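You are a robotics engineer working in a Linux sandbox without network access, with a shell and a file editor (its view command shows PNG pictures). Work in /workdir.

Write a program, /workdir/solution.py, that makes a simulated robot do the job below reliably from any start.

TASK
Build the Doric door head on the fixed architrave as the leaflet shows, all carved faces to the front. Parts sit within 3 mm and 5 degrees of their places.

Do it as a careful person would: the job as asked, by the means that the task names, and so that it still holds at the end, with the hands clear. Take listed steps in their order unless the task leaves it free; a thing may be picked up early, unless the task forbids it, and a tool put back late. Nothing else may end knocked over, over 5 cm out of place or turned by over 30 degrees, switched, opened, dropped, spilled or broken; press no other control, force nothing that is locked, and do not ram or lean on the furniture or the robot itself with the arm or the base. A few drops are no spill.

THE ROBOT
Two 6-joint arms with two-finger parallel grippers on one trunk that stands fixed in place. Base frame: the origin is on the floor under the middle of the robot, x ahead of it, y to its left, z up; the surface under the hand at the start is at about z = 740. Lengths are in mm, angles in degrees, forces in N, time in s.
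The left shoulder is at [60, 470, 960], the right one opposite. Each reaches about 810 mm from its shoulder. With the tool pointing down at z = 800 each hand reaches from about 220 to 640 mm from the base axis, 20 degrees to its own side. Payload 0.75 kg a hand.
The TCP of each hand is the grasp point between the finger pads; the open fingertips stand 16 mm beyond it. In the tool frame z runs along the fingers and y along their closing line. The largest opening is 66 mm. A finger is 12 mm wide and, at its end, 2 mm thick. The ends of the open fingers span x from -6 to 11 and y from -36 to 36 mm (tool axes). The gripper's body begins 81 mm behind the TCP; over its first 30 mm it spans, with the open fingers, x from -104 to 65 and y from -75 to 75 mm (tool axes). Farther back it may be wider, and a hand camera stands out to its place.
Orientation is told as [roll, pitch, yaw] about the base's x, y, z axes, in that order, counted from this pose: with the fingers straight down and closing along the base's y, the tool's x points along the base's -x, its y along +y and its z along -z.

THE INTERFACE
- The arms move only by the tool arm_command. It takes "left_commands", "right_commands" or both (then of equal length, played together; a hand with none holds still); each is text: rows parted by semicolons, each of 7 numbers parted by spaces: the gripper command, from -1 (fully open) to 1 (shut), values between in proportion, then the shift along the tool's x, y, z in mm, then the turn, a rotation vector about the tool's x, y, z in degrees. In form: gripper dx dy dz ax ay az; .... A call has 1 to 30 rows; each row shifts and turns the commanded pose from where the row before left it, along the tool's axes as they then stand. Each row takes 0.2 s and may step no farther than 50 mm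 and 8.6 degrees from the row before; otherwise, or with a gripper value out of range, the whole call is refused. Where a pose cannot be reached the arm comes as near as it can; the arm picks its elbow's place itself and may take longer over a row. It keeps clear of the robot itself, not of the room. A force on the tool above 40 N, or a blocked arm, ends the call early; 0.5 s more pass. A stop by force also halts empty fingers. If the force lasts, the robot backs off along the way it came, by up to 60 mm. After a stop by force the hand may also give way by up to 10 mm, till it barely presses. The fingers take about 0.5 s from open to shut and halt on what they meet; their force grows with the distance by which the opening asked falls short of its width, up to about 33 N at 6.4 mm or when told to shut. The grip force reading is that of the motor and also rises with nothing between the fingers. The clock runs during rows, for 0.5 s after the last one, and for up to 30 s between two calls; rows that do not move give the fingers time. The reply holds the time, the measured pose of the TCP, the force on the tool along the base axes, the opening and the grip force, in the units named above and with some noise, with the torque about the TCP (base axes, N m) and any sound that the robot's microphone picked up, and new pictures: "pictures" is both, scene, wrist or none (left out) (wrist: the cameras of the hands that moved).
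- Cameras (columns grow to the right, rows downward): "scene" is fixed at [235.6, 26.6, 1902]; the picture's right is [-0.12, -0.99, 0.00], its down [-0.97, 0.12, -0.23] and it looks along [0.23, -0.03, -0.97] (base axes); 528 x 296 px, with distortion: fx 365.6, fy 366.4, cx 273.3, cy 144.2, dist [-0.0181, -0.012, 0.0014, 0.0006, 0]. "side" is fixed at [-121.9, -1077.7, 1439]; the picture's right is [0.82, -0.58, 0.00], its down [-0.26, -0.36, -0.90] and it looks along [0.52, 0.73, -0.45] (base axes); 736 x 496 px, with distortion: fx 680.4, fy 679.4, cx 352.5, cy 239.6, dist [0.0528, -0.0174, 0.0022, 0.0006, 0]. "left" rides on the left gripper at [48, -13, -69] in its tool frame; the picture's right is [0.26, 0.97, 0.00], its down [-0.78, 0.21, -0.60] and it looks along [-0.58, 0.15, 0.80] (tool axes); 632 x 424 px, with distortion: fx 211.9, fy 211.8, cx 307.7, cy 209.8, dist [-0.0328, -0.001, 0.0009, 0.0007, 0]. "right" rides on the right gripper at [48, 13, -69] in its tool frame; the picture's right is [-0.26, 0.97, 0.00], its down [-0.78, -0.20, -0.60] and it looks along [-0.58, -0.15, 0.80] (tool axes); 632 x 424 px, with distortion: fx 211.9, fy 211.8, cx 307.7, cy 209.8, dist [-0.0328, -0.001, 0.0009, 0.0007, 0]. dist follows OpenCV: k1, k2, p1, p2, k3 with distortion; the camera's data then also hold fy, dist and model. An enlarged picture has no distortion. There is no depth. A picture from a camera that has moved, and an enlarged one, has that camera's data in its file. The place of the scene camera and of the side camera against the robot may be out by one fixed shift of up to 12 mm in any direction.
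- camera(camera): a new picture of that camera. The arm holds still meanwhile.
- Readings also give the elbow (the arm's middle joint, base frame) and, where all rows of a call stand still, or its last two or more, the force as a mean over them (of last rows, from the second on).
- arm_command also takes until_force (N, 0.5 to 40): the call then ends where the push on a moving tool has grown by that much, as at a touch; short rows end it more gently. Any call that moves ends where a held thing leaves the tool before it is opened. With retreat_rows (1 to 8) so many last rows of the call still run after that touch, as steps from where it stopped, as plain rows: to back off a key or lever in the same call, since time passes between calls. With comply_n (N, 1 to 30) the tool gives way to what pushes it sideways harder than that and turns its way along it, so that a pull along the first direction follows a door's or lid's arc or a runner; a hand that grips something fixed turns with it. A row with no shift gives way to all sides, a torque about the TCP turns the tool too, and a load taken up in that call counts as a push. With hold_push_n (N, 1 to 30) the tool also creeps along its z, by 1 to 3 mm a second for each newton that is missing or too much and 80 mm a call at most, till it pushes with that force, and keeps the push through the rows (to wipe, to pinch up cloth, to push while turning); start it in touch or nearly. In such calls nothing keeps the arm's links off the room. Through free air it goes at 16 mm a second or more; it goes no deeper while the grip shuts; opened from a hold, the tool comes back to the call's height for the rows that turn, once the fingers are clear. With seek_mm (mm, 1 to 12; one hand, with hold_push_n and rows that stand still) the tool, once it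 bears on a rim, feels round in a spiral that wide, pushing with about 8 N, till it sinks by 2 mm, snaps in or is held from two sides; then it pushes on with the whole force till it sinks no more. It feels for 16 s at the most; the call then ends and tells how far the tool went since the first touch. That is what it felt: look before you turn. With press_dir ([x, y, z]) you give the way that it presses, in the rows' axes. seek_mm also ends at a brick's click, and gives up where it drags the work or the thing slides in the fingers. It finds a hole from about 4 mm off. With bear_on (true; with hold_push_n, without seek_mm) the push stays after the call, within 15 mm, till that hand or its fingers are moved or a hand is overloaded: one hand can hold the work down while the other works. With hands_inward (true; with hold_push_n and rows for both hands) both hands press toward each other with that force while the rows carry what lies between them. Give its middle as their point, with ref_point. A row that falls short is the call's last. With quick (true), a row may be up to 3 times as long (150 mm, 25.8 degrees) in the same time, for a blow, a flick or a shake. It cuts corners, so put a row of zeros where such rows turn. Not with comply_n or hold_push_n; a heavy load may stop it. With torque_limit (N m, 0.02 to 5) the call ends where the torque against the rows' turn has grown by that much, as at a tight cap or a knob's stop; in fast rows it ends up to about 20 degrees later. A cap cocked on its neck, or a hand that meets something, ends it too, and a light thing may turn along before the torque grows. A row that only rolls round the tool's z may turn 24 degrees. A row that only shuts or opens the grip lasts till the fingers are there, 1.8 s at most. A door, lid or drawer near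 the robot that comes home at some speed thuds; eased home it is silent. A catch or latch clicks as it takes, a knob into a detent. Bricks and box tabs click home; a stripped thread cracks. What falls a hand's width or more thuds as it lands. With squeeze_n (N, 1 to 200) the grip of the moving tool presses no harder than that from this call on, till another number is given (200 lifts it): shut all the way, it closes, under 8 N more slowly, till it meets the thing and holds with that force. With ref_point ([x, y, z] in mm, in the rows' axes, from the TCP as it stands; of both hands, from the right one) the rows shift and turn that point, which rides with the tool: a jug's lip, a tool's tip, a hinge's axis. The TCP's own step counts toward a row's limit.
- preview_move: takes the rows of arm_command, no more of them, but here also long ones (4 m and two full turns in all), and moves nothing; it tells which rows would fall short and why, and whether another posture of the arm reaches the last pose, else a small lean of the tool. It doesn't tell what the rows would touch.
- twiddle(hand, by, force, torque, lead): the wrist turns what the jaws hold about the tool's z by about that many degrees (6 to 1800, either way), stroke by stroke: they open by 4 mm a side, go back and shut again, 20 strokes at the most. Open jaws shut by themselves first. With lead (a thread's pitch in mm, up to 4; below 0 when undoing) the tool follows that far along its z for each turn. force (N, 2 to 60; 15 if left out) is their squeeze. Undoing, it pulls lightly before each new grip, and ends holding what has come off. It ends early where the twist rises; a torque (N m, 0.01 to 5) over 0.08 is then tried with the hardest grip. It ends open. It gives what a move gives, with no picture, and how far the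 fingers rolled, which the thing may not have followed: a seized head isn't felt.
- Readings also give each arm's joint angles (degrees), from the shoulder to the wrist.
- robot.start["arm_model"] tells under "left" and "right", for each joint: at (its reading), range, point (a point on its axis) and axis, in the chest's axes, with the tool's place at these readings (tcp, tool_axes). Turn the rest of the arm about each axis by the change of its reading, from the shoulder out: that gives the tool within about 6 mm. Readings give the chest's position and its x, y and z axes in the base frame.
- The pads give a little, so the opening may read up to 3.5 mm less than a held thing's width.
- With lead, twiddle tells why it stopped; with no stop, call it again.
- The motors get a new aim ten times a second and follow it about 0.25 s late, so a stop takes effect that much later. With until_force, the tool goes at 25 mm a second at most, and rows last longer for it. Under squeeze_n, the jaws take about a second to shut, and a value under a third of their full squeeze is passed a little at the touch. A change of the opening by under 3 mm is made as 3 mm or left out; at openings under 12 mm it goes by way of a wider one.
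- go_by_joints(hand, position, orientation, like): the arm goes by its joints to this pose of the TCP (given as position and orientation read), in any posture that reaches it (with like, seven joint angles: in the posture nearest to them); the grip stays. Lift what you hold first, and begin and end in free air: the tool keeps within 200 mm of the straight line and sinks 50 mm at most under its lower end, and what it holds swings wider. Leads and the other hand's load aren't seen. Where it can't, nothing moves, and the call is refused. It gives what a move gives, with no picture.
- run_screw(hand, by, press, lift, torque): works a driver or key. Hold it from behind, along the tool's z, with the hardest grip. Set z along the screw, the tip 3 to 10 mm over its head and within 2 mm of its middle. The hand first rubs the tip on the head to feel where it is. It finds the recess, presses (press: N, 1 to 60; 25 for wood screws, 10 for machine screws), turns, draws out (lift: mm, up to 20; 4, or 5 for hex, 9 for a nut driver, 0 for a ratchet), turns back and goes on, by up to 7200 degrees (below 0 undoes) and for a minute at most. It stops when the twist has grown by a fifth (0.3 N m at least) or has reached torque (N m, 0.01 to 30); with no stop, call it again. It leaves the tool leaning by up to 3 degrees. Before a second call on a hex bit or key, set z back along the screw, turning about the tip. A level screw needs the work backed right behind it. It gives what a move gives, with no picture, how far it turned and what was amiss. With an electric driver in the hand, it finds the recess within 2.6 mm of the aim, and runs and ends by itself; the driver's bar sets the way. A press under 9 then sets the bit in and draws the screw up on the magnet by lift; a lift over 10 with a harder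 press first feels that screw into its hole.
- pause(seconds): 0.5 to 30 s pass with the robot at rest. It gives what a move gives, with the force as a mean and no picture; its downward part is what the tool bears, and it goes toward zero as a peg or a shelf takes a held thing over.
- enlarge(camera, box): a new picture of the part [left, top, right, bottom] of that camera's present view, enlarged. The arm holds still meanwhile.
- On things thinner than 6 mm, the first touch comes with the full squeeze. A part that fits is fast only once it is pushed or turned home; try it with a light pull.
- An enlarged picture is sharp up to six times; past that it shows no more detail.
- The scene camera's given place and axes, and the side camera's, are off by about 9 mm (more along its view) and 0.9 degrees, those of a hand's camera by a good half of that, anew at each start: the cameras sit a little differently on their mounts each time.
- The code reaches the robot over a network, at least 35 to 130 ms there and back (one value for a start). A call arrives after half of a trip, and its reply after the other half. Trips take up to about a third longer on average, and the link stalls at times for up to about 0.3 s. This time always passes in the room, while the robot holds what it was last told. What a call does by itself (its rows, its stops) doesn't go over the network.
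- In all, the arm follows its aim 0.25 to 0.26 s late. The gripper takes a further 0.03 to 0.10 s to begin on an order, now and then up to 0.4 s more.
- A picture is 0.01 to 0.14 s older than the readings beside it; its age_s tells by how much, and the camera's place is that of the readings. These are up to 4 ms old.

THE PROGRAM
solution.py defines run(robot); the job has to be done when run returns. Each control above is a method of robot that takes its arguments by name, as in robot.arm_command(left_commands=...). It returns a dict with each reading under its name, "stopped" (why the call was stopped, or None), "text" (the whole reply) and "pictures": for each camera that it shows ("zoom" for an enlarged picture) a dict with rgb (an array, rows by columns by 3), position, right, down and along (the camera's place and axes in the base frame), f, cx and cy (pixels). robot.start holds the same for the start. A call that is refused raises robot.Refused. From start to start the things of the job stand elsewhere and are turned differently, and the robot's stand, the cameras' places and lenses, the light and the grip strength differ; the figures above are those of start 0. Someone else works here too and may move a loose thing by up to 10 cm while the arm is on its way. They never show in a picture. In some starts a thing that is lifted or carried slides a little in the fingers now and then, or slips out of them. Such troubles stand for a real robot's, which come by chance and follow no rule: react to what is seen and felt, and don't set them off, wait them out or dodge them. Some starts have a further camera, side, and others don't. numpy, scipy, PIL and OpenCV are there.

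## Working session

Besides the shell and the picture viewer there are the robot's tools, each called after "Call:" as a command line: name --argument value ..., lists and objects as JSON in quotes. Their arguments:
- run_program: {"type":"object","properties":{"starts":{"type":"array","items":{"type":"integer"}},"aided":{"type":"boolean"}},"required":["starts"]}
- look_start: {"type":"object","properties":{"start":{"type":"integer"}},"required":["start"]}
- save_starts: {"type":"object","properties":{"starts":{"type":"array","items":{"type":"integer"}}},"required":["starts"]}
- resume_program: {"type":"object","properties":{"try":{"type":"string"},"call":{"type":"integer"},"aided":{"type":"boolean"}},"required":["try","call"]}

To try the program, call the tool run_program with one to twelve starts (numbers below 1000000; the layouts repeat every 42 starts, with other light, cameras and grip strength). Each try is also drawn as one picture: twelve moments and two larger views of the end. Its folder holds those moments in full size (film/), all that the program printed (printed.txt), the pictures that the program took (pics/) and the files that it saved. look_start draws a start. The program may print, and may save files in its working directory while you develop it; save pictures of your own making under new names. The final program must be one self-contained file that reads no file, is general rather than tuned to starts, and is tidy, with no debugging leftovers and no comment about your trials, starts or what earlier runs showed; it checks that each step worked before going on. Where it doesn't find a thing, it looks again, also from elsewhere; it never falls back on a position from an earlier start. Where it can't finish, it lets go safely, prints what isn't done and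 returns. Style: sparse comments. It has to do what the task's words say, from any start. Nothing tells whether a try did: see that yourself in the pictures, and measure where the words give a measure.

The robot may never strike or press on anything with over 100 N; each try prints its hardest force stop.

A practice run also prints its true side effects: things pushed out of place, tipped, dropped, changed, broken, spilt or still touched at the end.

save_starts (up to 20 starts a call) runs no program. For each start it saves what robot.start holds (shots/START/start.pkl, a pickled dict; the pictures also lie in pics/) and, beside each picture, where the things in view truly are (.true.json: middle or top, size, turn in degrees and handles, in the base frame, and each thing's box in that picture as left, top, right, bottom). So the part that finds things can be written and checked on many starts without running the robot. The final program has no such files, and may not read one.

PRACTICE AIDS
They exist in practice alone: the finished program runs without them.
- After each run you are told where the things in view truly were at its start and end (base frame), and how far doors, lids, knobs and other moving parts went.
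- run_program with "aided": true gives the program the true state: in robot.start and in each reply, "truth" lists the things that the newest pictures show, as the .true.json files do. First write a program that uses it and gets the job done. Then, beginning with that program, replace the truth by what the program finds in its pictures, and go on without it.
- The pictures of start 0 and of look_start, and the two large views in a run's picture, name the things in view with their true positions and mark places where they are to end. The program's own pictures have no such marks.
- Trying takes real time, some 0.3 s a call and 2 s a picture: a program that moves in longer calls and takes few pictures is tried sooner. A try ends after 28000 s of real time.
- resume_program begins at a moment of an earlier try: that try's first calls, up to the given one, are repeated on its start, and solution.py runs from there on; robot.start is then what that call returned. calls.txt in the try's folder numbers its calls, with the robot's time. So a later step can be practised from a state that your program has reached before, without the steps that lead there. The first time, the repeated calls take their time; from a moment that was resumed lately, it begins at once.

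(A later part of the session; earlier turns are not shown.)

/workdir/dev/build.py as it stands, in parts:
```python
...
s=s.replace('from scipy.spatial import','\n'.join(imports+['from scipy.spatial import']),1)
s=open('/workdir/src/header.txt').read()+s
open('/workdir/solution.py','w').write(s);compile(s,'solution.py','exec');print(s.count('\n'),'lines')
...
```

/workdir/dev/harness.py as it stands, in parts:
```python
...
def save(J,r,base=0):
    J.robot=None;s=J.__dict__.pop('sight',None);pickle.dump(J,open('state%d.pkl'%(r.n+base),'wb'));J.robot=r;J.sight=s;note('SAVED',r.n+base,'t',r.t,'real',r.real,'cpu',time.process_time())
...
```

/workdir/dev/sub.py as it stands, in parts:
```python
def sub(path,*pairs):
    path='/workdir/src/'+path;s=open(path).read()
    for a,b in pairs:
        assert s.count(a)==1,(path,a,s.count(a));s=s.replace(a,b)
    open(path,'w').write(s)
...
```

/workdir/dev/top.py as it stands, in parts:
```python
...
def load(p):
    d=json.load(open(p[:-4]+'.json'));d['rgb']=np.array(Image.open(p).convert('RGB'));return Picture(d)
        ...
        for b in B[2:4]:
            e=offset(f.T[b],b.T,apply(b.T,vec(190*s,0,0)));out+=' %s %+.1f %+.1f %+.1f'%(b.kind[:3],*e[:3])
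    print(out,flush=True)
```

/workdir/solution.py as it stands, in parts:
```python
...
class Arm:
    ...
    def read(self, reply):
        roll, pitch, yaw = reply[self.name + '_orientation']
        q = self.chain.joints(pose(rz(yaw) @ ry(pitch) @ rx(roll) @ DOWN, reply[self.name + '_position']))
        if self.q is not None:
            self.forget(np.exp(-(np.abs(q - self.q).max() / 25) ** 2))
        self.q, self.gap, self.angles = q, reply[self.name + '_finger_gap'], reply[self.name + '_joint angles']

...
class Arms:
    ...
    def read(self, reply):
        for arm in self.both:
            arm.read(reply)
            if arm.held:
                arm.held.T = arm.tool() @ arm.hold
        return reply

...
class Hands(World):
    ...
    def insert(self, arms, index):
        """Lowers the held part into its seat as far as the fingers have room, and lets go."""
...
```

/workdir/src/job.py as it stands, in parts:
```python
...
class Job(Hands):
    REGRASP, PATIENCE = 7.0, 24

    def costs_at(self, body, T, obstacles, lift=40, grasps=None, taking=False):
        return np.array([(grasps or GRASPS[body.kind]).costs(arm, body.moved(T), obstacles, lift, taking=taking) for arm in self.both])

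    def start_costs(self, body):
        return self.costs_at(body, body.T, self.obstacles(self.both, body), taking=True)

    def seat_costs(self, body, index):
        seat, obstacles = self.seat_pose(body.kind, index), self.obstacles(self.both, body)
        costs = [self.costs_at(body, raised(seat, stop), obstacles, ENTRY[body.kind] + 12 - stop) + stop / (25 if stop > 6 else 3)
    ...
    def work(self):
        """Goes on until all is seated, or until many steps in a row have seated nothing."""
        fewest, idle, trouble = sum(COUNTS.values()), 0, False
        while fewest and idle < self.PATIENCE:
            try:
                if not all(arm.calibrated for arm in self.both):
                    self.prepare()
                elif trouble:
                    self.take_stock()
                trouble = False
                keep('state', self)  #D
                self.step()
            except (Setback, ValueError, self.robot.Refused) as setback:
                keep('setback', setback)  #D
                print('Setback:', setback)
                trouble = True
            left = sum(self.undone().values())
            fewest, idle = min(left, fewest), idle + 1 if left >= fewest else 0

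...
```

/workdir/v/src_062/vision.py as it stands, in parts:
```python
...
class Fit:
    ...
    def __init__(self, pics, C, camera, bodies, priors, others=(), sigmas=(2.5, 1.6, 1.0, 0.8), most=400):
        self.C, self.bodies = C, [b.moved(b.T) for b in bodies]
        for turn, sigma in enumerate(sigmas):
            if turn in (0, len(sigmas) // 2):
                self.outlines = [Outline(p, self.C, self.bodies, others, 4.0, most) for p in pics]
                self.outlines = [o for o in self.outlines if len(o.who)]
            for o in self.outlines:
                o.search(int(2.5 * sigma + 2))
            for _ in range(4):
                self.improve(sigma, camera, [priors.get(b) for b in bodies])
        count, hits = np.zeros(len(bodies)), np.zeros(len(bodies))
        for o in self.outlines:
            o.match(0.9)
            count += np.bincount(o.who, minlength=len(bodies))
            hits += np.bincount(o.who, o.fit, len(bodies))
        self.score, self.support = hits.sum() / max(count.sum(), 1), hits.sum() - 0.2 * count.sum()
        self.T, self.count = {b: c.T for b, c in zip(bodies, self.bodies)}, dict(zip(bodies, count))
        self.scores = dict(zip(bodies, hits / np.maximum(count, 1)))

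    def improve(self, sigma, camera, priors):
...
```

```bash
cd /workdir && cp -r src v/src_067 && python - <<'E'
import sys;sys.path.insert(0,'dev')
from sub import sub
sub('vision.py',("        self.scores = dict(zip(bodies, hits / np.maximum(count, 1)))\n","        self.scores = dict(zip(bodies, hits / np.maximum(count, 1)))  #D\n"))
s=open('src/job.py').read()
assert s.count("except (Setback, ValueError, self.robot.Refused) as setback:")==2
s=s.replace("except (Setback, ValueError, self.robot.Refused) as setback:","except (*self.TROUBLES, self.robot.Refused) as setback:")
s=s.replace("    REGRASP, PATIENCE = 7.0, 24\n","    REGRASP, PATIENCE = 7.0, 24\n    TROUBLES = Setback, ValueError, LookupError, cv2.error\n")
open('src/job.py','w').write(s)
b=open('dev/build.py').read()
b=b.replace("s=open('/workdir/src/header.txt')","s=re.sub(r'(from scipy.*\\n)+',lambda m:''.join(sorted(m.group(0).splitlines(True))),s,1)\ns=open('/workdir/src/header.txt')")
open('dev/build.py','w').write(b)
E
python dev/build.py && diff v/solution_065.py solution.py; cp solution.py v/solution_068.py
```

```text
2284 lines
11d10
< from scipy.spatial.transform import Rotation
13a13
> from scipy.spatial.transform import Rotation
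526d525
<         self.scores = dict(zip(bodies, hits / np.maximum(count, 1)))
1892a1892
>     TROUBLES = Setback, ValueError, LookupError, cv2.error
2260c2260
<             except (Setback, ValueError, self.robot.Refused) as setback:
---
>             except (*self.TROUBLES, self.robot.Refused) as setback:
2275c2275
<             except (Setback, ValueError, self.robot.Refused) as setback:
---
>             except (*self.TROUBLES, self.robot.Refused) as setback:
/workdir/dev/build.py:12: DeprecationWarning: 'count' is passed as positional argument
  s=re.sub(r'(from scipy.*\n)+',lambda m:''.join(sorted(m.group(0).splitlines(True))),s,1)
```

Call:
run_program --starts '[74,75,76,77,78,79,80,81,82,83,109,111]' --aided false

```text
start 74: the program ran to its end; ended at 1080 s after 694 calls; force stops 0; side effects: none; picture: runs/068_start74/film.png
truly, at the start (base frame, mm): grooved triglyph middle [457.0, -305.0, 779.0], turned -69.0 degrees; grooved triglyph middle [361.0, -322.0, 779.0], turned -113.0 degrees; grooved triglyph middle [533.0, -287.0, 779.0], turned -91.0 degrees; grooved triglyph middle [461.0, -405.0, 779.0], turned -66.0 degrees; rosette panel middle [643.0, -334.0, 773.0], turned -86.0 degrees; rosette panel middle [638.0, -432.0, 773.0], turned -107.0 degrees; rosette panel middle [710.0, -370.0, 773.0], turned -84.0 degrees; slotted dentil band middle [676.0, 256.0, 762.0], turned 4.0 degrees; dovetailed dentil middle [349.0, 89.0, 751.0], turned -117.0 degrees; dovetailed dentil middle [429.0, 169.0, 751.0], turned -61.0 degrees; dovetailed dentil middle [388.0, 21.0, 751.0], turned -83.0 degrees; dovetailed dentil middle [434.0, 78.0, 751.0], turned -110.0 degrees; dovetailed dentil middle [412.0, -44.0, 751.0],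 turned -66.0 degrees; dovetailed dentil middle [489.0, -87.0, 751.0], turned -76.0 degrees; dovetailed dentil middle [347.0, -48.0, 751.0], turned -81.0 degrees; dovetailed dentil middle [440.0, -222.0, 751.0], turned -67.0 degrees
truly, at the end (base frame, mm): grooved triglyph middle [570.0, 37.0, 837.0], turned -90.0 degrees; grooved triglyph middle [570.0, -77.0, 837.0], turned -90.0 degrees; grooved triglyph middle [570.0, -191.0, 837.0], turned -90.0 degrees; grooved triglyph middle [570.0, 151.0, 837.0], turned -90.0 degrees; rosette panel middle [570.0, -135.0, 831.0], turned -90.0 degrees; rosette panel middle [571.0, -21.0, 831.0], turned -90.0 degrees; rosette panel middle [571.0, 94.0, 831.0], turned -90.0 degrees; slotted dentil band middle [569.0, -20.0, 886.0], turned -90.0 degrees; dovetailed dentil middle [543.0, 155.0, 888.0], turned -90.0 degrees; dovetailed dentil middle [543.0, 55.0, 888.0], turned -90.0 degrees; dovetailed dentil middle [543.0, 5.0, 888.0], turned -90.0 degrees; dovetailed dentil middle [543.0, 105.0, 888.0], turned -90.0 degrees; dovetailed dentil middle [543.0, -195.0, 888.0], turned -90.0 degrees; dovetailed dentil middle [543.0, -45.0, 888.0], turned -90.0 degrees; dovetailed dentil middle [543.0, -95.0, 888.0], turned -90.0 degrees; dovetailed dentil middle [543.0, -145.0, 888.0], turned -90.0 degrees
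The door head is built.

start 75: the program ran to its end; ended at 1150 s after 731 calls; force stops 0; side effects: none; picture: runs/068_start75/film.png
truly, at the start (base frame, mm): grooved triglyph middle [388.0, -248.0, 779.0], turned -103.0 degrees; grooved triglyph middle [441.0, -418.0, 779.0], turned -133.0 degrees; grooved triglyph middle [572.0, -301.0, 779.0], turned -92.0 degrees; grooved triglyph middle [551.0, -397.0, 779.0], turned -62.0 degrees; rosette panel middle [645.0, -213.0, 773.0], turned -127.0 degrees; rosette panel middle [638.0, -321.0, 773.0], turned -85.0 degrees; rosette panel middle [642.0, -414.0, 773.0], turned -80.0 degrees; slotted dentil band middle [645.0, 246.0, 762.0], turned 1.0 degrees; dovetailed dentil middle [376.0, 179.0, 751.0], turned -72.0 degrees; dovetailed dentil middle [361.0, 52.0, 751.0], turned -100.0 degrees; dovetailed dentil middle [388.0, -25.0, 751.0], turned -72.0 degrees; dovetailed dentil middle [506.0, -1.0, 751.0], turned -107.0 degrees; dovetailed dentil middle [427.0, 67.0, 751.0], turned -103.0 degrees; dovetailed dentil middle [450.0, -98.0, 751.0], turned -48.0 degrees; dovetailed dentil middle [390.0, -128.0, 751.0], turned -88.0 degrees; dovetailed dentil middle [504.0, -162.0, 751.0], turned -81.0 degrees
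truly, at the end (base frame, mm): grooved triglyph middle [570.0, -77.0, 837.0], turned -90.0 degrees; grooved triglyph middle [570.0, 37.0, 837.0], turned -90.0 degrees; grooved triglyph middle [570.0, -191.0, 837.0], turned -90.0 degrees; grooved triglyph middle [570.0, 151.0, 837.0], turned -90.0 degrees; rosette panel middle [571.0, -20.0, 831.0], turned -90.0 degrees; rosette panel middle [570.0, -135.0, 831.0], turned -90.0 degrees; rosette panel middle [570.0, 94.0, 831.0], turned -90.0 degrees; slotted dentil band middle [569.0, -21.0, 886.0], turned -90.0 degrees; dovetailed dentil middle [543.0, 154.0, 888.0], turned -90.0 degrees; dovetailed dentil middle [543.0, 54.0, 888.0], turned -90.0 degrees; dovetailed dentil middle [543.0, -96.0, 888.0], turned -90.0 degrees; dovetailed dentil middle [543.0, 4.0, 888.0], turned -90.0 degrees; dovetailed dentil middle [543.0, 104.0, 888.0], turned -90.0 degrees; dovetailed dentil middle [543.0, -196.0, 888.0], turned -90.0 degrees; dovetailed dentil middle [543.0, -146.0, 888.0], turned -90.0 degrees; dovetailed dentil middle [543.0, -46.0, 888.0], turned -90.0 degrees
The door head is built.

start 76: the program ran to its end; ended at 1201 s after 751 calls; force stops 0; side effects: none; picture: runs/068_start76/film.png
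truly, at the start (base frame, mm): grooved triglyph middle [334.0, -245.0, 779.0], turned -62.0 degrees; grooved triglyph middle [330.0, -358.0, 779.0], turned -73.0 degrees; grooved triglyph middle [472.0, -293.0, 779.0], turned -65.0 degrees; grooved triglyph middle [457.0, -423.0, 779.0], turned -61.0 degrees; rosette panel middle [626.0, -313.0, 773.0], turned -95.0 degrees; rosette panel middle [612.0, -443.0, 773.0], turned -91.0 degrees; rosette panel middle [693.0, -397.0, 773.0], turned -103.0 degrees; slotted dentil band middle [570.0, 260.0, 762.0], turned 0.0 degrees; dovetailed dentil middle [483.0, 193.0, 751.0], turned -101.0 degrees; dovetailed dentil middle [510.0, 85.0, 751.0], turned -93.0 degrees; dovetailed dentil middle [498.0, 136.0, 751.0], turned -94.0 degrees; dovetailed dentil middle [495.0, 15.0, 751.0], turned -48.0 degrees; dovetailed dentil middle [436.0, -19.0, 751.0], turned -75.0 degrees; dovetailed dentil middle [505.0, -161.0, 751.0], turned -88.0 degrees; dovetailed dentil middle [428.0, -145.0, 751.0], turned -77.0 degrees; dovetailed dentil middle [551.0, -286.0, 751.0], turned -121.0 degrees
truly, at the end (base frame, mm): grooved triglyph middle [570.0, -191.0, 837.0], turned -90.0 degrees; grooved triglyph middle [570.0, 37.0, 837.0], turned -90.0 degrees; grooved triglyph middle [570.0, 151.0, 837.0], turned -90.0 degrees; grooved triglyph middle [570.0, -77.0, 837.0], turned -90.0 degrees; rosette panel middle [570.0, -134.0, 831.0], turned -90.0 degrees; rosette panel middle [570.0, -20.0, 831.0], turned -90.0 degrees; rosette panel middle [570.0, 94.0, 831.0], turned -90.0 degrees; slotted dentil band middle [569.0, -20.0, 886.0], turned -90.0 degrees; dovetailed dentil middle [543.0, 155.0, 888.0], turned -90.0 degrees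; dovetailed dentil middle [543.0, 55.0, 888.0], turned -90.0 degrees; dovetailed dentil middle [543.0, 105.0, 888.0], turned -90.0 degrees; dovetailed dentil middle [543.0, -95.0, 888.0], turned -90.0 degrees; dovetailed dentil middle [543.0, -145.0, 888.0], turned -90.0 degrees; dovetailed dentil middle [543.0, -45.0, 888.0], turned -90.0 degrees; dovetailed dentil middle [543.0, -195.0, 888.0], turned -90.0 degrees; dovetailed dentil middle [543.0, 5.0, 888.0], turned -90.0 degrees
The door head is built.

start 77: the program ran to its end; ended at 1225 s after 816 calls; force stops 0; side effects: none; picture: runs/068_start77/film.png
truly, at the start (base frame, mm): grooved triglyph middle [440.0, -338.0, 779.0], turned -70.0 degrees; grooved triglyph middle [392.0, -427.0, 779.0], turned -109.0 degrees; grooved triglyph middle [551.0, -291.0, 779.0], turned -84.0 degrees; grooved triglyph middle [556.0, -380.0, 779.0], turned -57.0 degrees; rosette panel middle [640.0, -276.0, 773.0], turned -66.0 degrees; rosette panel middle [645.0, -411.0, 773.0], turned -98.0 degrees; rosette panel middle [717.0, -306.0, 773.0], turned -97.0 degrees; slotted dentil band middle [700.0, 249.0, 762.0], turned 1.0 degrees; dovetailed dentil middle [382.0, 132.0, 751.0], turned -81.0 degrees; dovetailed dentil middle [446.0, 164.0, 751.0], turned -96.0 degrees; dovetailed dentil middle [440.0, 69.0, 751.0], turned -85.0 degrees; dovetailed dentil middle [458.0, 6.0, 751.0], turned -96.0 degrees; dovetailed dentil middle [495.0, -54.0, 751.0], turned -104.0 degrees; dovetailed dentil middle [427.0, -80.0, 751.0], turned -94.0 degrees; dovetailed dentil middle [369.0, -47.0, 751.0], turned -73.0 degrees; dovetailed dentil middle [462.0, -264.0, 751.0], turned -103.0 degrees
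truly, at the end (base frame, mm): grooved triglyph middle [570.0, 151.0, 837.0], turned -90.0 degrees; grooved triglyph middle [570.0, -77.0, 837.0], turned -90.0 degrees; grooved triglyph middle [570.0, -191.0, 837.0], turned -90.0 degrees; grooved triglyph middle [570.0, 37.0, 837.0], turned -90.0 degrees; rosette panel middle [571.0, -134.0, 831.0], turned -90.0 degrees; rosette panel middle [571.0, -20.0, 831.0], turned -90.0 degrees; rosette panel middle [570.0, 94.0, 831.0], turned -90.0 degrees; slotted dentil band middle [569.0, -19.0, 886.0], turned -90.0 degrees; dovetailed dentil middle [543.0, 106.0, 888.0], turned -90.0 degrees; dovetailed dentil middle [543.0, 156.0, 888.0], turned -90.0 degrees; dovetailed dentil middle [543.0, 56.0, 888.0], turned -90.0 degrees; dovetailed dentil middle [543.0, 6.0, 888.0], turned -90.0 degrees; dovetailed dentil middle [543.0, -44.0, 888.0], turned -90.0 degrees; dovetailed dentil middle [544.0, -94.0, 888.0], turned -90.0 degrees; dovetailed dentil middle [544.0, -144.0, 888.0], turned -90.0 degrees; dovetailed dentil middle [544.0, -194.0, 888.0], turned -90.0 degrees
Setback: the triglyph is not where it was
Setback: a move was stopped: stopped in row 10 (left hand): the held thing left the tool; the commanded pose is now the measured one
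The door head is built.

start 78: the program ran to its end; ended at 1263 s after 812 calls; force stops 0; side effects: none; picture: runs/068_start78/film.png
truly, at the start (base frame, mm): grooved triglyph middle [356.0, -250.0, 779.0], turned -95.0 degrees; grooved triglyph middle [364.0, -413.0, 779.0], turned -108.0 degrees; grooved triglyph middle [429.0, -312.0, 779.0], turned -70.0 degrees; grooved triglyph middle [533.0, -424.0, 779.0], turned -87.0 degrees; rosette panel middle [620.0, -285.0, 773.0], turned -62.0 degrees; rosette panel middle [647.0, -471.0, 773.0], turned -97.0 degrees; rosette panel middle [713.0, -330.0, 773.0], turned -95.0 degrees; slotted dentil band middle [610.0, 251.0, 762.0], turned 1.0 degrees; dovetailed dentil middle [361.0, 120.0, 751.0], turned -116.0 degrees; dovetailed dentil middle [396.0, 12.0, 751.0], turned -118.0 degrees; dovetailed dentil middle [422.0, 72.0, 751.0], turned -61.0 degrees; dovetailed dentil middle [461.0, 0.0, 751.0], turned -102.0 degrees; dovetailed dentil middle [508.0, -108.0, 751.0], turned -103.0 degrees; dovetailed dentil middle [394.0, -104.0, 751.0], turned -85.0 degrees; dovetailed dentil middle [404.0, -151.0, 751.0], turned -103.0 degrees; dovetailed dentil middle [539.0, -260.0, 751.0], turned -87.0 degrees
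truly, at the end (base frame, mm): grooved triglyph middle [570.0, -77.0, 837.0], turned -90.0 degrees; grooved triglyph middle [570.0, 151.0, 837.0], turned -90.0 degrees; grooved triglyph middle [570.0, 37.0, 837.0], turned -90.0 degrees; grooved triglyph middle [570.0, -191.0, 837.0], turned -90.0 degrees; rosette panel middle [571.0, -134.0, 831.0], turned -90.0 degrees; rosette panel middle [570.0, -20.0, 831.0], turned -90.0 degrees; rosette panel middle [570.0, 94.0, 831.0], turned -90.0 degrees; slotted dentil band middle [569.0, -19.0, 886.0], turned -90.0 degrees; dovetailed dentil middle [543.0, 156.0, 888.0], turned -90.0 degrees; dovetailed dentil middle [543.0, 106.0, 888.0], turned -90.0 degrees; dovetailed dentil middle [543.0, -94.0, 888.0], turned -90.0 degrees; dovetailed dentil middle [543.0, 56.0, 888.0], turned -90.0 degrees; dovetailed dentil middle [543.0, -44.0, 888.0], turned -90.0 degrees; dovetailed dentil middle [543.0, -144.0, 888.0], turned -90.0 degrees; dovetailed dentil middle [543.0, -194.0, 888.0], turned -90.0 degrees; dovetailed dentil middle [543.0, 6.0, 888.0], turned -90.0 degrees
Setback: a move was stopped: stopped in row 5 (right hand): the held thing left the tool; the commanded pose is now the measured one
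Setback: the dentil is not where it was
The door head is built.

start 79: the program ran to its end; ended at 1213 s after 766 calls; force stops 0; side effects: none; picture: runs/068_start79/film.png
truly, at the start (base frame, mm): grooved triglyph middle [383.0, -263.0, 779.0], turned -80.0 degrees; grooved triglyph middle [463.0, -359.0, 779.0], turned -88.0 degrees; grooved triglyph middle [537.0, -323.0, 779.0], turned -63.0 degrees; grooved triglyph middle [669.0, -376.0, 779.0], turned -63.0 degrees; rosette panel middle [677.0, -250.0, 773.0], turned -83.0 degrees; rosette panel middle [640.0, -471.0, 773.0], turned -107.0 degrees; rosette panel middle [605.0, -361.0, 773.0], turned -89.0 degrees; slotted dentil band middle [661.0, 284.0, 762.0], turned -1.0 degrees; dovetailed dentil middle [318.0, 68.0, 751.0], turned -115.0 degrees; dovetailed dentil middle [491.0, 193.0, 751.0], turned -122.0 degrees; dovetailed dentil middle [427.0, 101.0, 751.0], turned -104.0 degrees; dovetailed dentil middle [505.0, 34.0, 751.0], turned -86.0 degrees; dovetailed dentil middle [437.0, 28.0, 751.0], turned -69.0 degrees; dovetailed dentil middle [490.0, -80.0, 751.0], turned -53.0 degrees; dovetailed dentil middle [467.0, -141.0, 751.0], turned -74.0 degrees; dovetailed dentil middle [494.0, -239.0, 751.0], turned -112.0 degrees
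truly, at the end (base frame, mm): grooved triglyph middle [570.0, 37.0, 837.0], turned -90.0 degrees; grooved triglyph middle [570.0, 151.0, 837.0], turned -90.0 degrees; grooved triglyph middle [570.0, -191.0, 837.0], turned -90.0 degrees; grooved triglyph middle [570.0, -77.0, 837.0], turned -90.0 degrees; rosette panel middle [571.0, 94.0, 831.0], turned -90.0 degrees; rosette panel middle [571.0, -20.0, 831.0], turned -90.0 degrees; rosette panel middle [570.0, -134.0, 831.0], turned -90.0 degrees; slotted dentil band middle [569.0, -19.0, 886.0], turned -90.0 degrees; dovetailed dentil middle [544.0, 106.0, 888.0], turned -90.0 degrees; dovetailed dentil middle [544.0, 156.0, 888.0], turned -90.0 degrees; dovetailed dentil middle [544.0, 56.0, 888.0], turned -90.0 degrees; dovetailed dentil middle [543.0, 6.0, 888.0], turned -91.0 degrees; dovetailed dentil middle [543.0, -44.0, 888.0], turned -90.0 degrees; dovetailed dentil middle [543.0, -194.0, 888.0], turned -90.0 degrees; dovetailed dentil middle [543.0, -94.0, 888.0], turned -90.0 degrees; flat corona board middle [557.0, -19.0, 913.0], turned -90.0 degrees
The door head is built.

start 80: the program ran to its end; ended at 1169 s after 762 calls; force stops 0; side effects: none; picture: runs/068_start80/film.png
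truly, at the start (base frame, mm): grooved triglyph middle [455.0, -409.0, 779.0], turned -108.0 degrees; grooved triglyph middle [450.0, -539.0, 779.0], turned -81.0 degrees; grooved triglyph middle [549.0, -389.0, 779.0], turned -102.0 degrees; grooved triglyph middle [563.0, -563.0, 779.0], turned -105.0 degrees; rosette panel middle [706.0, -311.0, 773.0], turned -117.0 degrees; rosette panel middle [640.0, -523.0, 773.0], turned -63.0 degrees; rosette panel middle [619.0, -382.0, 773.0], turned -73.0 degrees; slotted dentil band middle [692.0, 121.0, 762.0], turned -7.0 degrees; dovetailed dentil middle [403.0, 28.0, 751.0], turned -56.0 degrees; dovetailed dentil middle [368.0, -66.0, 751.0], turned -106.0 degrees; dovetailed dentil middle [389.0, -145.0, 751.0], turned -96.0 degrees; dovetailed dentil middle [505.0, -47.0, 751.0], turned -98.0 degrees; dovetailed dentil middle [429.0, -80.0, 751.0], turned -69.0 degrees; dovetailed dentil middle [496.0, -112.0, 751.0], turned -82.0 degrees; dovetailed dentil middle [439.0, -254.0, 751.0], turned -78.0 degrees; dovetailed dentil middle [345.0, -292.0, 751.0], turned -104.0 degrees
truly, at the end (base frame, mm): grooved triglyph middle [570.0, -177.0, 837.0], turned -90.0 degrees; grooved triglyph middle [570.0, 51.0, 837.0], turned -90.0 degrees; grooved triglyph middle [570.0, -291.0, 837.0], turned -90.0 degrees; grooved triglyph middle [570.0, -63.0, 837.0], turned -90.0 degrees; rosette panel middle [570.0, -6.0, 831.0], turned -90.0 degrees; rosette panel middle [570.0, -120.0, 831.0], turned -90.0 degrees; rosette panel middle [570.0, -234.0, 831.0], turned -90.0 degrees; slotted dentil band middle [569.0, -119.0, 886.0], turned -90.0 degrees; dovetailed dentil middle [543.0, 56.0, 888.0], turned -90.0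 degrees; dovetailed dentil middle [543.0, 6.0, 888.0], turned -90.0 degrees; dovetailed dentil middle [543.0, -294.0, 888.0], turned -90.0 degrees; dovetailed dentil middle [543.0, -94.0, 888.0], turned -90.0 degrees; dovetailed dentil middle [543.0, -144.0, 888.0], turned -90.0 degrees; dovetailed dentil middle [543.0, -44.0, 888.0], turned -90.0 degrees; dovetailed dentil middle [543.0, -244.0, 888.0], turned -90.0 degrees; dovetailed dentil middle [543.0, -194.0, 888.0], turned -90.0 degrees
The door head is built.

start 81: the program ran to its end; ended at 1167 s after 786 calls; force stops 0; side effects: none; picture: runs/068_start81/film.png
truly, at the start (base frame, mm): grooved triglyph middle [473.0, -304.0, 779.0], turned -112.0 degrees; grooved triglyph middle [373.0, -420.0, 779.0], turned -114.0 degrees; grooved triglyph middle [552.0, -315.0, 779.0], turned -103.0 degrees; grooved triglyph middle [653.0, -441.0, 779.0], turned -65.0 degrees; rosette panel middle [694.0, -229.0, 773.0], turned -113.0 degrees; rosette panel middle [630.0, -352.0, 773.0], turned -63.0 degrees; rosette panel middle [702.0, -351.0, 773.0], turned -104.0 degrees; slotted dentil band middle [670.0, 272.0, 762.0], turned -5.0 degrees; dovetailed dentil middle [372.0, 180.0, 751.0], turned -58.0 degrees; dovetailed dentil middle [378.0, 114.0, 751.0], turned -105.0 degrees; dovetailed dentil middle [461.0, 124.0, 751.0], turned -81.0 degrees; dovetailed dentil middle [510.0, 121.0, 751.0], turned -114.0 degrees; dovetailed dentil middle [440.0, 61.0, 751.0], turned -104.0 degrees; dovetailed dentil middle [480.0, -34.0, 751.0], turned -84.0 degrees; dovetailed dentil middle [422.0, -51.0, 751.0], turned -104.0 degrees; dovetailed dentil middle [461.0, -131.0, 751.0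], turned -111.0 degrees
truly, at the end (base frame, mm): grooved triglyph middle [570.0, -191.0, 837.0], turned -90.0 degrees; grooved triglyph middle [570.0, 151.0, 837.0], turned -90.0 degrees; grooved triglyph middle [570.0, 37.0, 837.0], turned -90.0 degrees; grooved triglyph middle [570.0, -77.0, 837.0], turned -90.0 degrees; rosette panel middle [570.0, -134.0, 831.0], turned -90.0 degrees; rosette panel middle [570.0, -20.0, 831.0], turned -90.0 degrees; rosette panel middle [570.0, 94.0, 831.0], turned -90.0 degrees; slotted dentil band middle [569.0, -19.0, 886.0], turned -90.0 degrees; dovetailed dentil middle [543.0, 106.0, 888.0], turned -90.0 degrees; dovetailed dentil middle [543.0, -94.0, 888.0], turned -90.0 degrees; dovetailed dentil middle [543.0, 156.0, 888.0], turned -90.0 degrees; dovetailed dentil middle [543.0, 6.0, 888.0], turned -90.0 degrees; dovetailed dentil middle [543.0, 56.0, 888.0], turned -90.0 degrees; dovetailed dentil middle [543.0, -44.0, 888.0], turned -90.0 degrees; dovetailed dentil middle [543.0, -144.0, 888.0], turned -90.0 degrees; dovetailed dentil middle [543.0, -194.0, 888.0], turned -90.0 degrees
Setback: the dentil is not where it was
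The door head is built.

start 82: the program ran to its end; ended at 1161 s after 712 calls; force stops 0; side effects: none; picture: runs/068_start82/film.png
truly, at the start (base frame, mm): grooved triglyph middle [462.0, -298.0, 779.0], turned -116.0 degrees; grooved triglyph middle [476.0, -414.0, 779.0], turned -93.0 degrees; grooved triglyph middle [552.0, -335.0, 779.0], turned -89.0 degrees; grooved triglyph middle [567.0, -464.0, 779.0], turned -72.0 degrees; rosette panel middle [696.0, -253.0, 773.0], turned -112.0 degrees; rosette panel middle [635.0, -392.0, 773.0], turned -99.0 degrees; rosette panel middle [609.0, -289.0, 773.0], turned -89.0 degrees; slotted dentil band middle [614.0, 268.0, 762.0], turned 0.0 degrees; dovetailed dentil middle [347.0, 62.0, 751.0], turned -81.0 degrees; dovetailed dentil middle [371.0, 11.0, 751.0], turned -78.0 degrees; dovetailed dentil middle [509.0, 61.0, 751.0], turned -107.0 degrees; dovetailed dentil middle [513.0, -82.0, 751.0], turned -62.0 degrees; dovetailed dentil middle [470.0, -13.0, 751.0], turned -79.0 degrees; dovetailed dentil middle [452.0, -81.0, 751.0], turned -60.0 degrees; dovetailed dentil middle [372.0, -50.0, 751.0], turned -136.0 degrees; dovetailed dentil middle [382.0, -109.0, 751.0], turned -105.0 degrees
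truly, at the end (base frame, mm): grooved triglyph middle [570.0, -77.0, 837.0], turned -90.0 degrees; grooved triglyph middle [570.0, 151.0, 837.0], turned -90.0 degrees; grooved triglyph middle [570.0, -191.0, 837.0], turned -89.0 degrees; grooved triglyph middle [570.0, 37.0, 837.0], turned -90.0 degrees; rosette panel middle [570.0, 94.0, 831.0], turned -90.0 degrees; rosette panel middle [570.0, -21.0, 831.0], turned -90.0 degrees; rosette panel middle [570.0, -134.0, 831.0], turned -90.0 degrees; slotted dentil band middle [569.0, -19.0, 886.0], turned -90.0 degrees; dovetailed dentil middle [543.0, 106.0, 888.0], turned -90.0 degrees; dovetailed dentil middle [543.0, -44.0, 888.0], turned -90.0 degrees; dovetailed dentil middle [543.0, 56.0, 888.0], turned -90.0 degrees; dovetailed dentil middle [543.0, 6.0, 888.0], turned -90.0 degrees; dovetailed dentil middle [543.0, -94.0, 888.0], turned -90.0 degrees; dovetailed dentil middle [543.0, -194.0, 888.0], turned -90.0 degrees; dovetailed dentil middle [543.0, 156.0, 888.0], turned -90.0 degrees; dovetailed dentil middle [543.0, -144.0, 888.0], turned -90.0 degrees
The door head is built.

start 83: the program ran to its end; ended at 1165 s after 729 calls; force stops 0; side effects: none; picture: runs/068_start83/film.png
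truly, at the start (base frame, mm): grooved triglyph middle [440.0, -347.0, 779.0], turned -89.0 degrees; grooved triglyph middle [375.0, -376.0, 779.0], turned -91.0 degrees; grooved triglyph middle [573.0, -286.0, 779.0], turned -104.0 degrees; grooved triglyph middle [525.0, -394.0, 779.0], turned -109.0 degrees; rosette panel middle [710.0, -261.0, 773.0], turned -82.0 degrees; rosette panel middle [636.0, -378.0, 773.0], turned -80.0 degrees; rosette panel middle [695.0, -373.0, 773.0], turned -87.0 degrees; slotted dentil band middle [712.0, 236.0, 762.0], turned -7.0 degrees; dovetailed dentil middle [405.0, 169.0, 751.0], turned -103.0 degrees; dovetailed dentil middle [511.0, 16.0, 751.0], turned -115.0 degrees; dovetailed dentil middle [485.0, 155.0, 751.0], turned -72.0 degrees; dovetailed dentil middle [411.0, 15.0, 751.0], turned -55.0 degrees; dovetailed dentil middle [453.0, 83.0, 751.0], turned -131.0 degrees; dovetailed dentil middle [439.0, -50.0, 751.0], turned -107.0 degrees; dovetailed dentil middle [497.0, -142.0, 751.0], turned -114.0 degrees; dovetailed dentil middle [477.0, -242.0, 751.0], turned -126.0 degrees
truly, at the end (base frame, mm): grooved triglyph middle [570.0, 37.0, 837.0], turned -90.0 degrees; grooved triglyph middle [570.0, 151.0, 837.0], turned -90.0 degrees; grooved triglyph middle [570.0, -77.0, 837.0], turned -90.0 degrees; grooved triglyph middle [570.0, -191.0, 837.0], turned -90.0 degrees; rosette panel middle [570.0, 94.0, 831.0], turned -90.0 degrees; rosette panel middle [570.0, -20.0, 831.0], turned -90.0 degrees; rosette panel middle [571.0, -134.0, 831.0], turned -90.0 degrees; slotted dentil band middle [569.0, -19.0, 886.0], turned -90.0 degrees; dovetailed dentil middle [543.0, 156.0, 888.0], turned -90.0 degrees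; dovetailed dentil middle [543.0, 56.0, 888.0], turned -90.0 degrees; dovetailed dentil middle [543.0, 6.0, 888.0], turned -90.0 degrees; dovetailed dentil middle [543.0, -194.0, 888.0], turned -90.0 degrees; dovetailed dentil middle [543.0, 106.0, 888.0], turned -90.0 degrees; dovetailed dentil middle [543.0, -94.0, 888.0], turned -90.0 degrees; dovetailed dentil middle [543.0, -44.0, 888.0], turned -90.0 degrees; dovetailed dentil middle [543.0, -144.0, 888.0], turned -90.0 degrees
The door head is built.

start 109: the program ran to its end; ended at 1202 s after 783 calls; force stops 0; side effects: none; picture: runs/068_start109/film.png
truly, at the start (base frame, mm): grooved triglyph middle [353.0, -392.0, 779.0], turned -123.0 degrees; grooved triglyph middle [349.0, -516.0, 779.0], turned -93.0 degrees; grooved triglyph middle [579.0, -409.0, 779.0], turned -57.0 degrees; grooved triglyph middle [504.0, -493.0, 779.0], turned -44.0 degrees; rosette panel middle [694.0, -324.0, 773.0], turned -105.0 degrees; rosette panel middle [622.0, -565.0, 773.0], turned -111.0 degrees; rosette panel middle [693.0, -460.0, 773.0], turned -122.0 degrees; slotted dentil band middle [633.0, 167.0, 762.0], turned 4.0 degrees; dovetailed dentil middle [453.0, 96.0, 751.0], turned -60.0 degrees; dovetailed dentil middle [477.0, 17.0, 751.0], turned -103.0 degrees; dovetailed dentil middle [386.0, -72.0, 751.0], turned -101.0 degrees; dovetailed dentil middle [455.0, -96.0, 751.0], turned -111.0 degrees; dovetailed dentil middle [465.0, -152.0, 751.0], turned -78.0 degrees; dovetailed dentil middle [409.0, -197.0, 751.0], turned -82.0 degrees; dovetailed dentil middle [408.0, -255.0, 751.0], turned -108.0 degrees; dovetailed dentil middle [477.0, -303.0, 751.0], turned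 -65.0 degrees
truly, at the end (base frame, mm): grooved triglyph middle [570.0, -291.0, 837.0], turned -90.0 degrees; grooved triglyph middle [570.0, 51.0, 837.0], turned -90.0 degrees; grooved triglyph middle [570.0, -177.0, 837.0], turned -90.0 degrees; grooved triglyph middle [570.0, -63.0, 837.0], turned -90.0 degrees; rosette panel middle [570.0, -121.0, 831.0], turned -90.0 degrees; rosette panel middle [570.0, -6.0, 831.0], turned -90.0 degrees; rosette panel middle [570.0, -234.0, 831.0], turned -90.0 degrees; slotted dentil band middle [569.0, -121.0, 886.0], turned -90.0 degrees; dovetailed dentil middle [543.0, -46.0, 888.0], turned -90.0 degrees; dovetailed dentil middle [543.0, 54.0, 888.0], turned -90.0 degrees; dovetailed dentil middle [543.0, 4.0, 888.0], turned -90.0 degrees; dovetailed dentil middle [543.0, -196.0, 888.0], turned -90.0 degrees; dovetailed dentil middle [543.0, -96.0, 888.0], turned -90.0 degrees; dovetailed dentil middle [543.0, -246.0, 888.0], turned -90.0 degrees; dovetailed dentil middle [543.0, -296.0, 888.0], turned -90.0 degrees; dovetailed dentil middle [543.0, -146.0, 888.0], turned -90.0 degrees
Setback: the dentil does not sit well in the hand
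The door head is built.

start 111: the program ran to its end; ended at 1184 s after 740 calls; force stops 0; side effects: none; picture: runs/068_start111/film.png
truly, at the start (base frame, mm): grooved triglyph middle [326.0, -205.0, 779.0], turned -56.0 degrees; grooved triglyph middle [357.0, -357.0, 779.0], turned -108.0 degrees; grooved triglyph middle [500.0, -311.0, 779.0], turned -128.0 degrees; grooved triglyph middle [510.0, -449.0, 779.0], turned -57.0 degrees; rosette panel middle [610.0, -327.0, 773.0], turned -91.0 degrees; rosette panel middle [621.0, -448.0, 773.0], turned -92.0 degrees; rosette panel middle [705.0, -401.0, 773.0], turned -103.0 degrees; slotted dentil band middle [718.0, 226.0, 762.0], turned -3.0 degrees; dovetailed dentil middle [366.0, 171.0, 751.0], turned -89.0 degrees; dovetailed dentil middle [385.0, 111.0, 751.0], turned -106.0 degrees; dovetailed dentil middle [383.0, 33.0, 751.0], turned -96.0 degrees; dovetailed dentil middle [402.0, -44.0, 751.0], turned -76.0 degrees; dovetailed dentil middle [490.0, -57.0, 751.0], turned -108.0 degrees; dovetailed dentil middle [507.0, -154.0, 751.0], turned -50.0 degrees; dovetailed dentil middle [404.0, -174.0, 751.0], turned -74.0 degrees; dovetailed dentil middle [451.0, -117.0, 751.0], turned -71.0 degrees
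truly, at the end (base frame, mm): grooved triglyph middle [570.0, 151.0, 837.0], turned -90.0 degrees; grooved triglyph middle [570.0, 37.0, 837.0], turned -90.0 degrees; grooved triglyph middle [570.0, -77.0, 837.0], turned -90.0 degrees; grooved triglyph middle [570.0, -191.0, 837.0], turned -90.0 degrees; rosette panel middle [570.0, -134.0, 831.0], turned -90.0 degrees; rosette panel middle [570.0, -20.0, 831.0], turned -90.0 degrees; rosette panel middle [570.0, 94.0, 831.0], turned -90.0 degrees; slotted dentil band middle [569.0, -19.0, 886.0], turned -90.0 degrees; dovetailed dentil middle [543.0, 106.0, 888.0], turned -90.0 degrees; dovetailed dentil middle [543.0, 156.0, 888.0], turned -90.0 degrees; dovetailed dentil middle [543.0, 56.0, 888.0], turned -90.0 degrees; dovetailed dentil middle [543.0, -44.0, 888.0], turned -90.0 degrees; dovetailed dentil middle [543.0, 6.0, 888.0], turned -90.0 degrees; dovetailed dentil middle [544.0, -194.0, 888.0], turned -90.0 degrees; dovetailed dentil middle [544.0, -144.0, 888.0], turned -90.0 degrees; dovetailed dentil middle [544.0, -94.0, 888.0], turned -90.0 degrees
The door head is built.
```

```bash
cd /workdir && sed -i "s/out+=' %s %+.1f %+.1f %+.1f'%(b.kind\[:3\],\*e\[:3\])/out+=' %s %+.1f %+.1f %+.1f (%.1f, %.1f°)'%(b.kind[:3],*e[:3],norm(e[:3]),norm(e[3:]))/" dev/top.py && timeout 500 python dev/top.py '068_*'; python - <<'E'
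import glob,json
import numpy as np
from PIL import Image,ImageDraw
key=lambda p:int(p.split('/')[-1].split('_')[0])
ps=sorted(glob.glob('runs/068_start79/pics/*.png'),key=key)
# the last front views (camera looking nearly level towards +x)
front=[p for p in ps if p.endswith('zoom.png') and json.load(open(p[:-4]+'.json'))['along'][0]>0.8]
print(front[-6:])
W=Image.new('RGB',(1264,424))
for j,p in enumerate(front[-2:]):
    im=Image.open(p).convert('RGB').rotate(180);im.thumbnail((632,424));W.paste(im,(632*j,0));ImageDraw.Draw(W).text((632*j+4,3),p.split('/')[-1],fill='yellow')
W.save('v/a.png')
runs=sorted(glob.glob('runs/068_*'))
W=Image.new('RGB',(1520,255*6))
for i,r in enumerate(runs):
    ps=sorted(glob.glob(r+'/pics/*.png'),key=key)
    for j,side in enumerate(('left','right')):
        p=[p for p in ps if p.endswith(side+'.png')][-1]
        im=Image.open(p).convert('RGB').crop((126,0,506,255));x,y=760*(i%2)+380*j,255*(i//2);W.paste(im,(x,y));ImageDraw.Draw(W).text((x+4,y+3),r.split('start')[-1]+' '+p.split('/')[-1],fill='yellow')
W.save('v/last0.png')
E
```

```text
068_start109 | l 0.48 cor -1.0 -0.6 -0.3 (1.2, 0.1°) cro -4.2 -2.3 -0.7 (4.8, 0.7°) | r 0.48 cor +0.4 -0.5 +0.2 (0.7, 0.1°) cro -1.1 -0.4 +0.0 (1.1, 0.4°)
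068_start111 | l 0.55 cor +0.1 +0.4 -0.1 (0.4, 0.0°) cro +0.9 +1.8 +1.5 (2.6, 0.3°) | r 0.54 cor +0.1 +0.1 +0.1 (0.2, 0.0°) cro +2.2 -0.6 +0.9 (2.4, 0.3°)
068_start74 | l 0.51 cor +0.1 +0.3 +0.8 (0.9, 0.1°) cro +0.9 +0.1 +0.1 (0.9, 0.1°) | r 0.60 cor +0.5 -0.3 -0.2 (0.6, 0.1°) cro +0.5 -0.6 -0.3 (0.8, 0.1°)
068_start75 | l 0.61 cor +0.0 -0.0 -0.0 (0.0, 0.0°) cro +0.9 -0.1 +0.0 (0.9, 0.2°) | r 0.52 cor +0.4 -0.1 +0.1 (0.4, 0.1°) cro +0.9 -1.2 +0.7 (1.7, 0.2°)
068_start76 | l 0.48 cor +0.2 -0.1 -0.3 (0.3, 0.0°) cro +1.5 +0.9 +0.6 (1.8, 0.1°) | r 0.51 cor +0.4 -0.2 +0.2 (0.5, 0.1°) cro +0.7 -0.2 +0.1 (0.7, 0.1°)
068_start77 | l 0.57 cor -0.0 +0.5 +0.2 (0.5, 0.0°) cro +0.0 +1.1 +0.3 (1.1, 0.2°) | r 0.53 cor +0.8 +0.1 +0.0 (0.8, 0.1°) cro +0.9 +0.4 -0.6 (1.2, 0.3°)
068_start78 | l 0.55 cor +0.5 +0.3 +0.1 (0.6, 0.1°) cro +1.3 +0.9 +0.4 (1.7, 0.1°) | r 0.51 cor -0.1 +0.1 -0.0 (0.1, 0.0°) cro +0.3 +0.3 -0.6 (0.7, 0.4°)
068_start79 | l 0.48 cor +0.2 +0.5 +0.3 (0.6, 0.1°) cro +1.5 +0.4 +0.5 (1.6, 0.1°) | r 0.55 cor +0.0 -0.0 -0.0 (0.0, 0.0°) cro +0.8 -0.7 -0.1 (1.0, 0.2°)
068_start80 | l 0.57 cor -0.5 +1.0 +0.5 (1.3, 0.1°) cro +1.1 +1.3 -0.3 (1.7, 0.2°) | r 0.51 cor +0.3 +0.5 +0.5 (0.8, 0.1°) cro +0.4 +0.0 +2.2 (2.2, 0.5°)
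068_start81 | l 0.60 cor +0.1 +0.2 -0.3 (0.4, 0.0°) cro +0.9 +1.4 +1.4 (2.2, 0.3°) | r 0.47 cor -0.3 +0.2 -0.1 (0.4, 0.0°) cro +0.7 -1.0 +0.6 (1.3, 0.1°)
068_start82 | l 0.55 cor +0.4 +0.4 +0.0 (0.6, 0.1°) cro +0.6 +1.1 +0.3 (1.3, 0.1°) | r 0.55 cor +0.2 +0.2 -0.1 (0.3, 0.0°) cro +1.1 +0.1 +0.2 (1.2, 0.2°)
068_start83 | l 0.58 cor +0.1 +0.6 +0.1 (0.6, 0.0°) cro +0.3 +1.3 +0.1 (1.4, 0.2°) | r 0.51 cor -0.2 +0.2 +0.0 (0.3, 0.0°) cro +0.5 -0.0 +0.4 (0.7, 0.2°)
['runs/068_start79/pics/622_zoom.png', 'runs/068_start79/pics/626_zoom.png', 'runs/068_start79/pics/647_zoom.png', 'runs/068_start79/pics/651_zoom.png', 'runs/068_start79/pics/663_zoom.png', 'runs/068_start79/pics/668_zoom.png']
```

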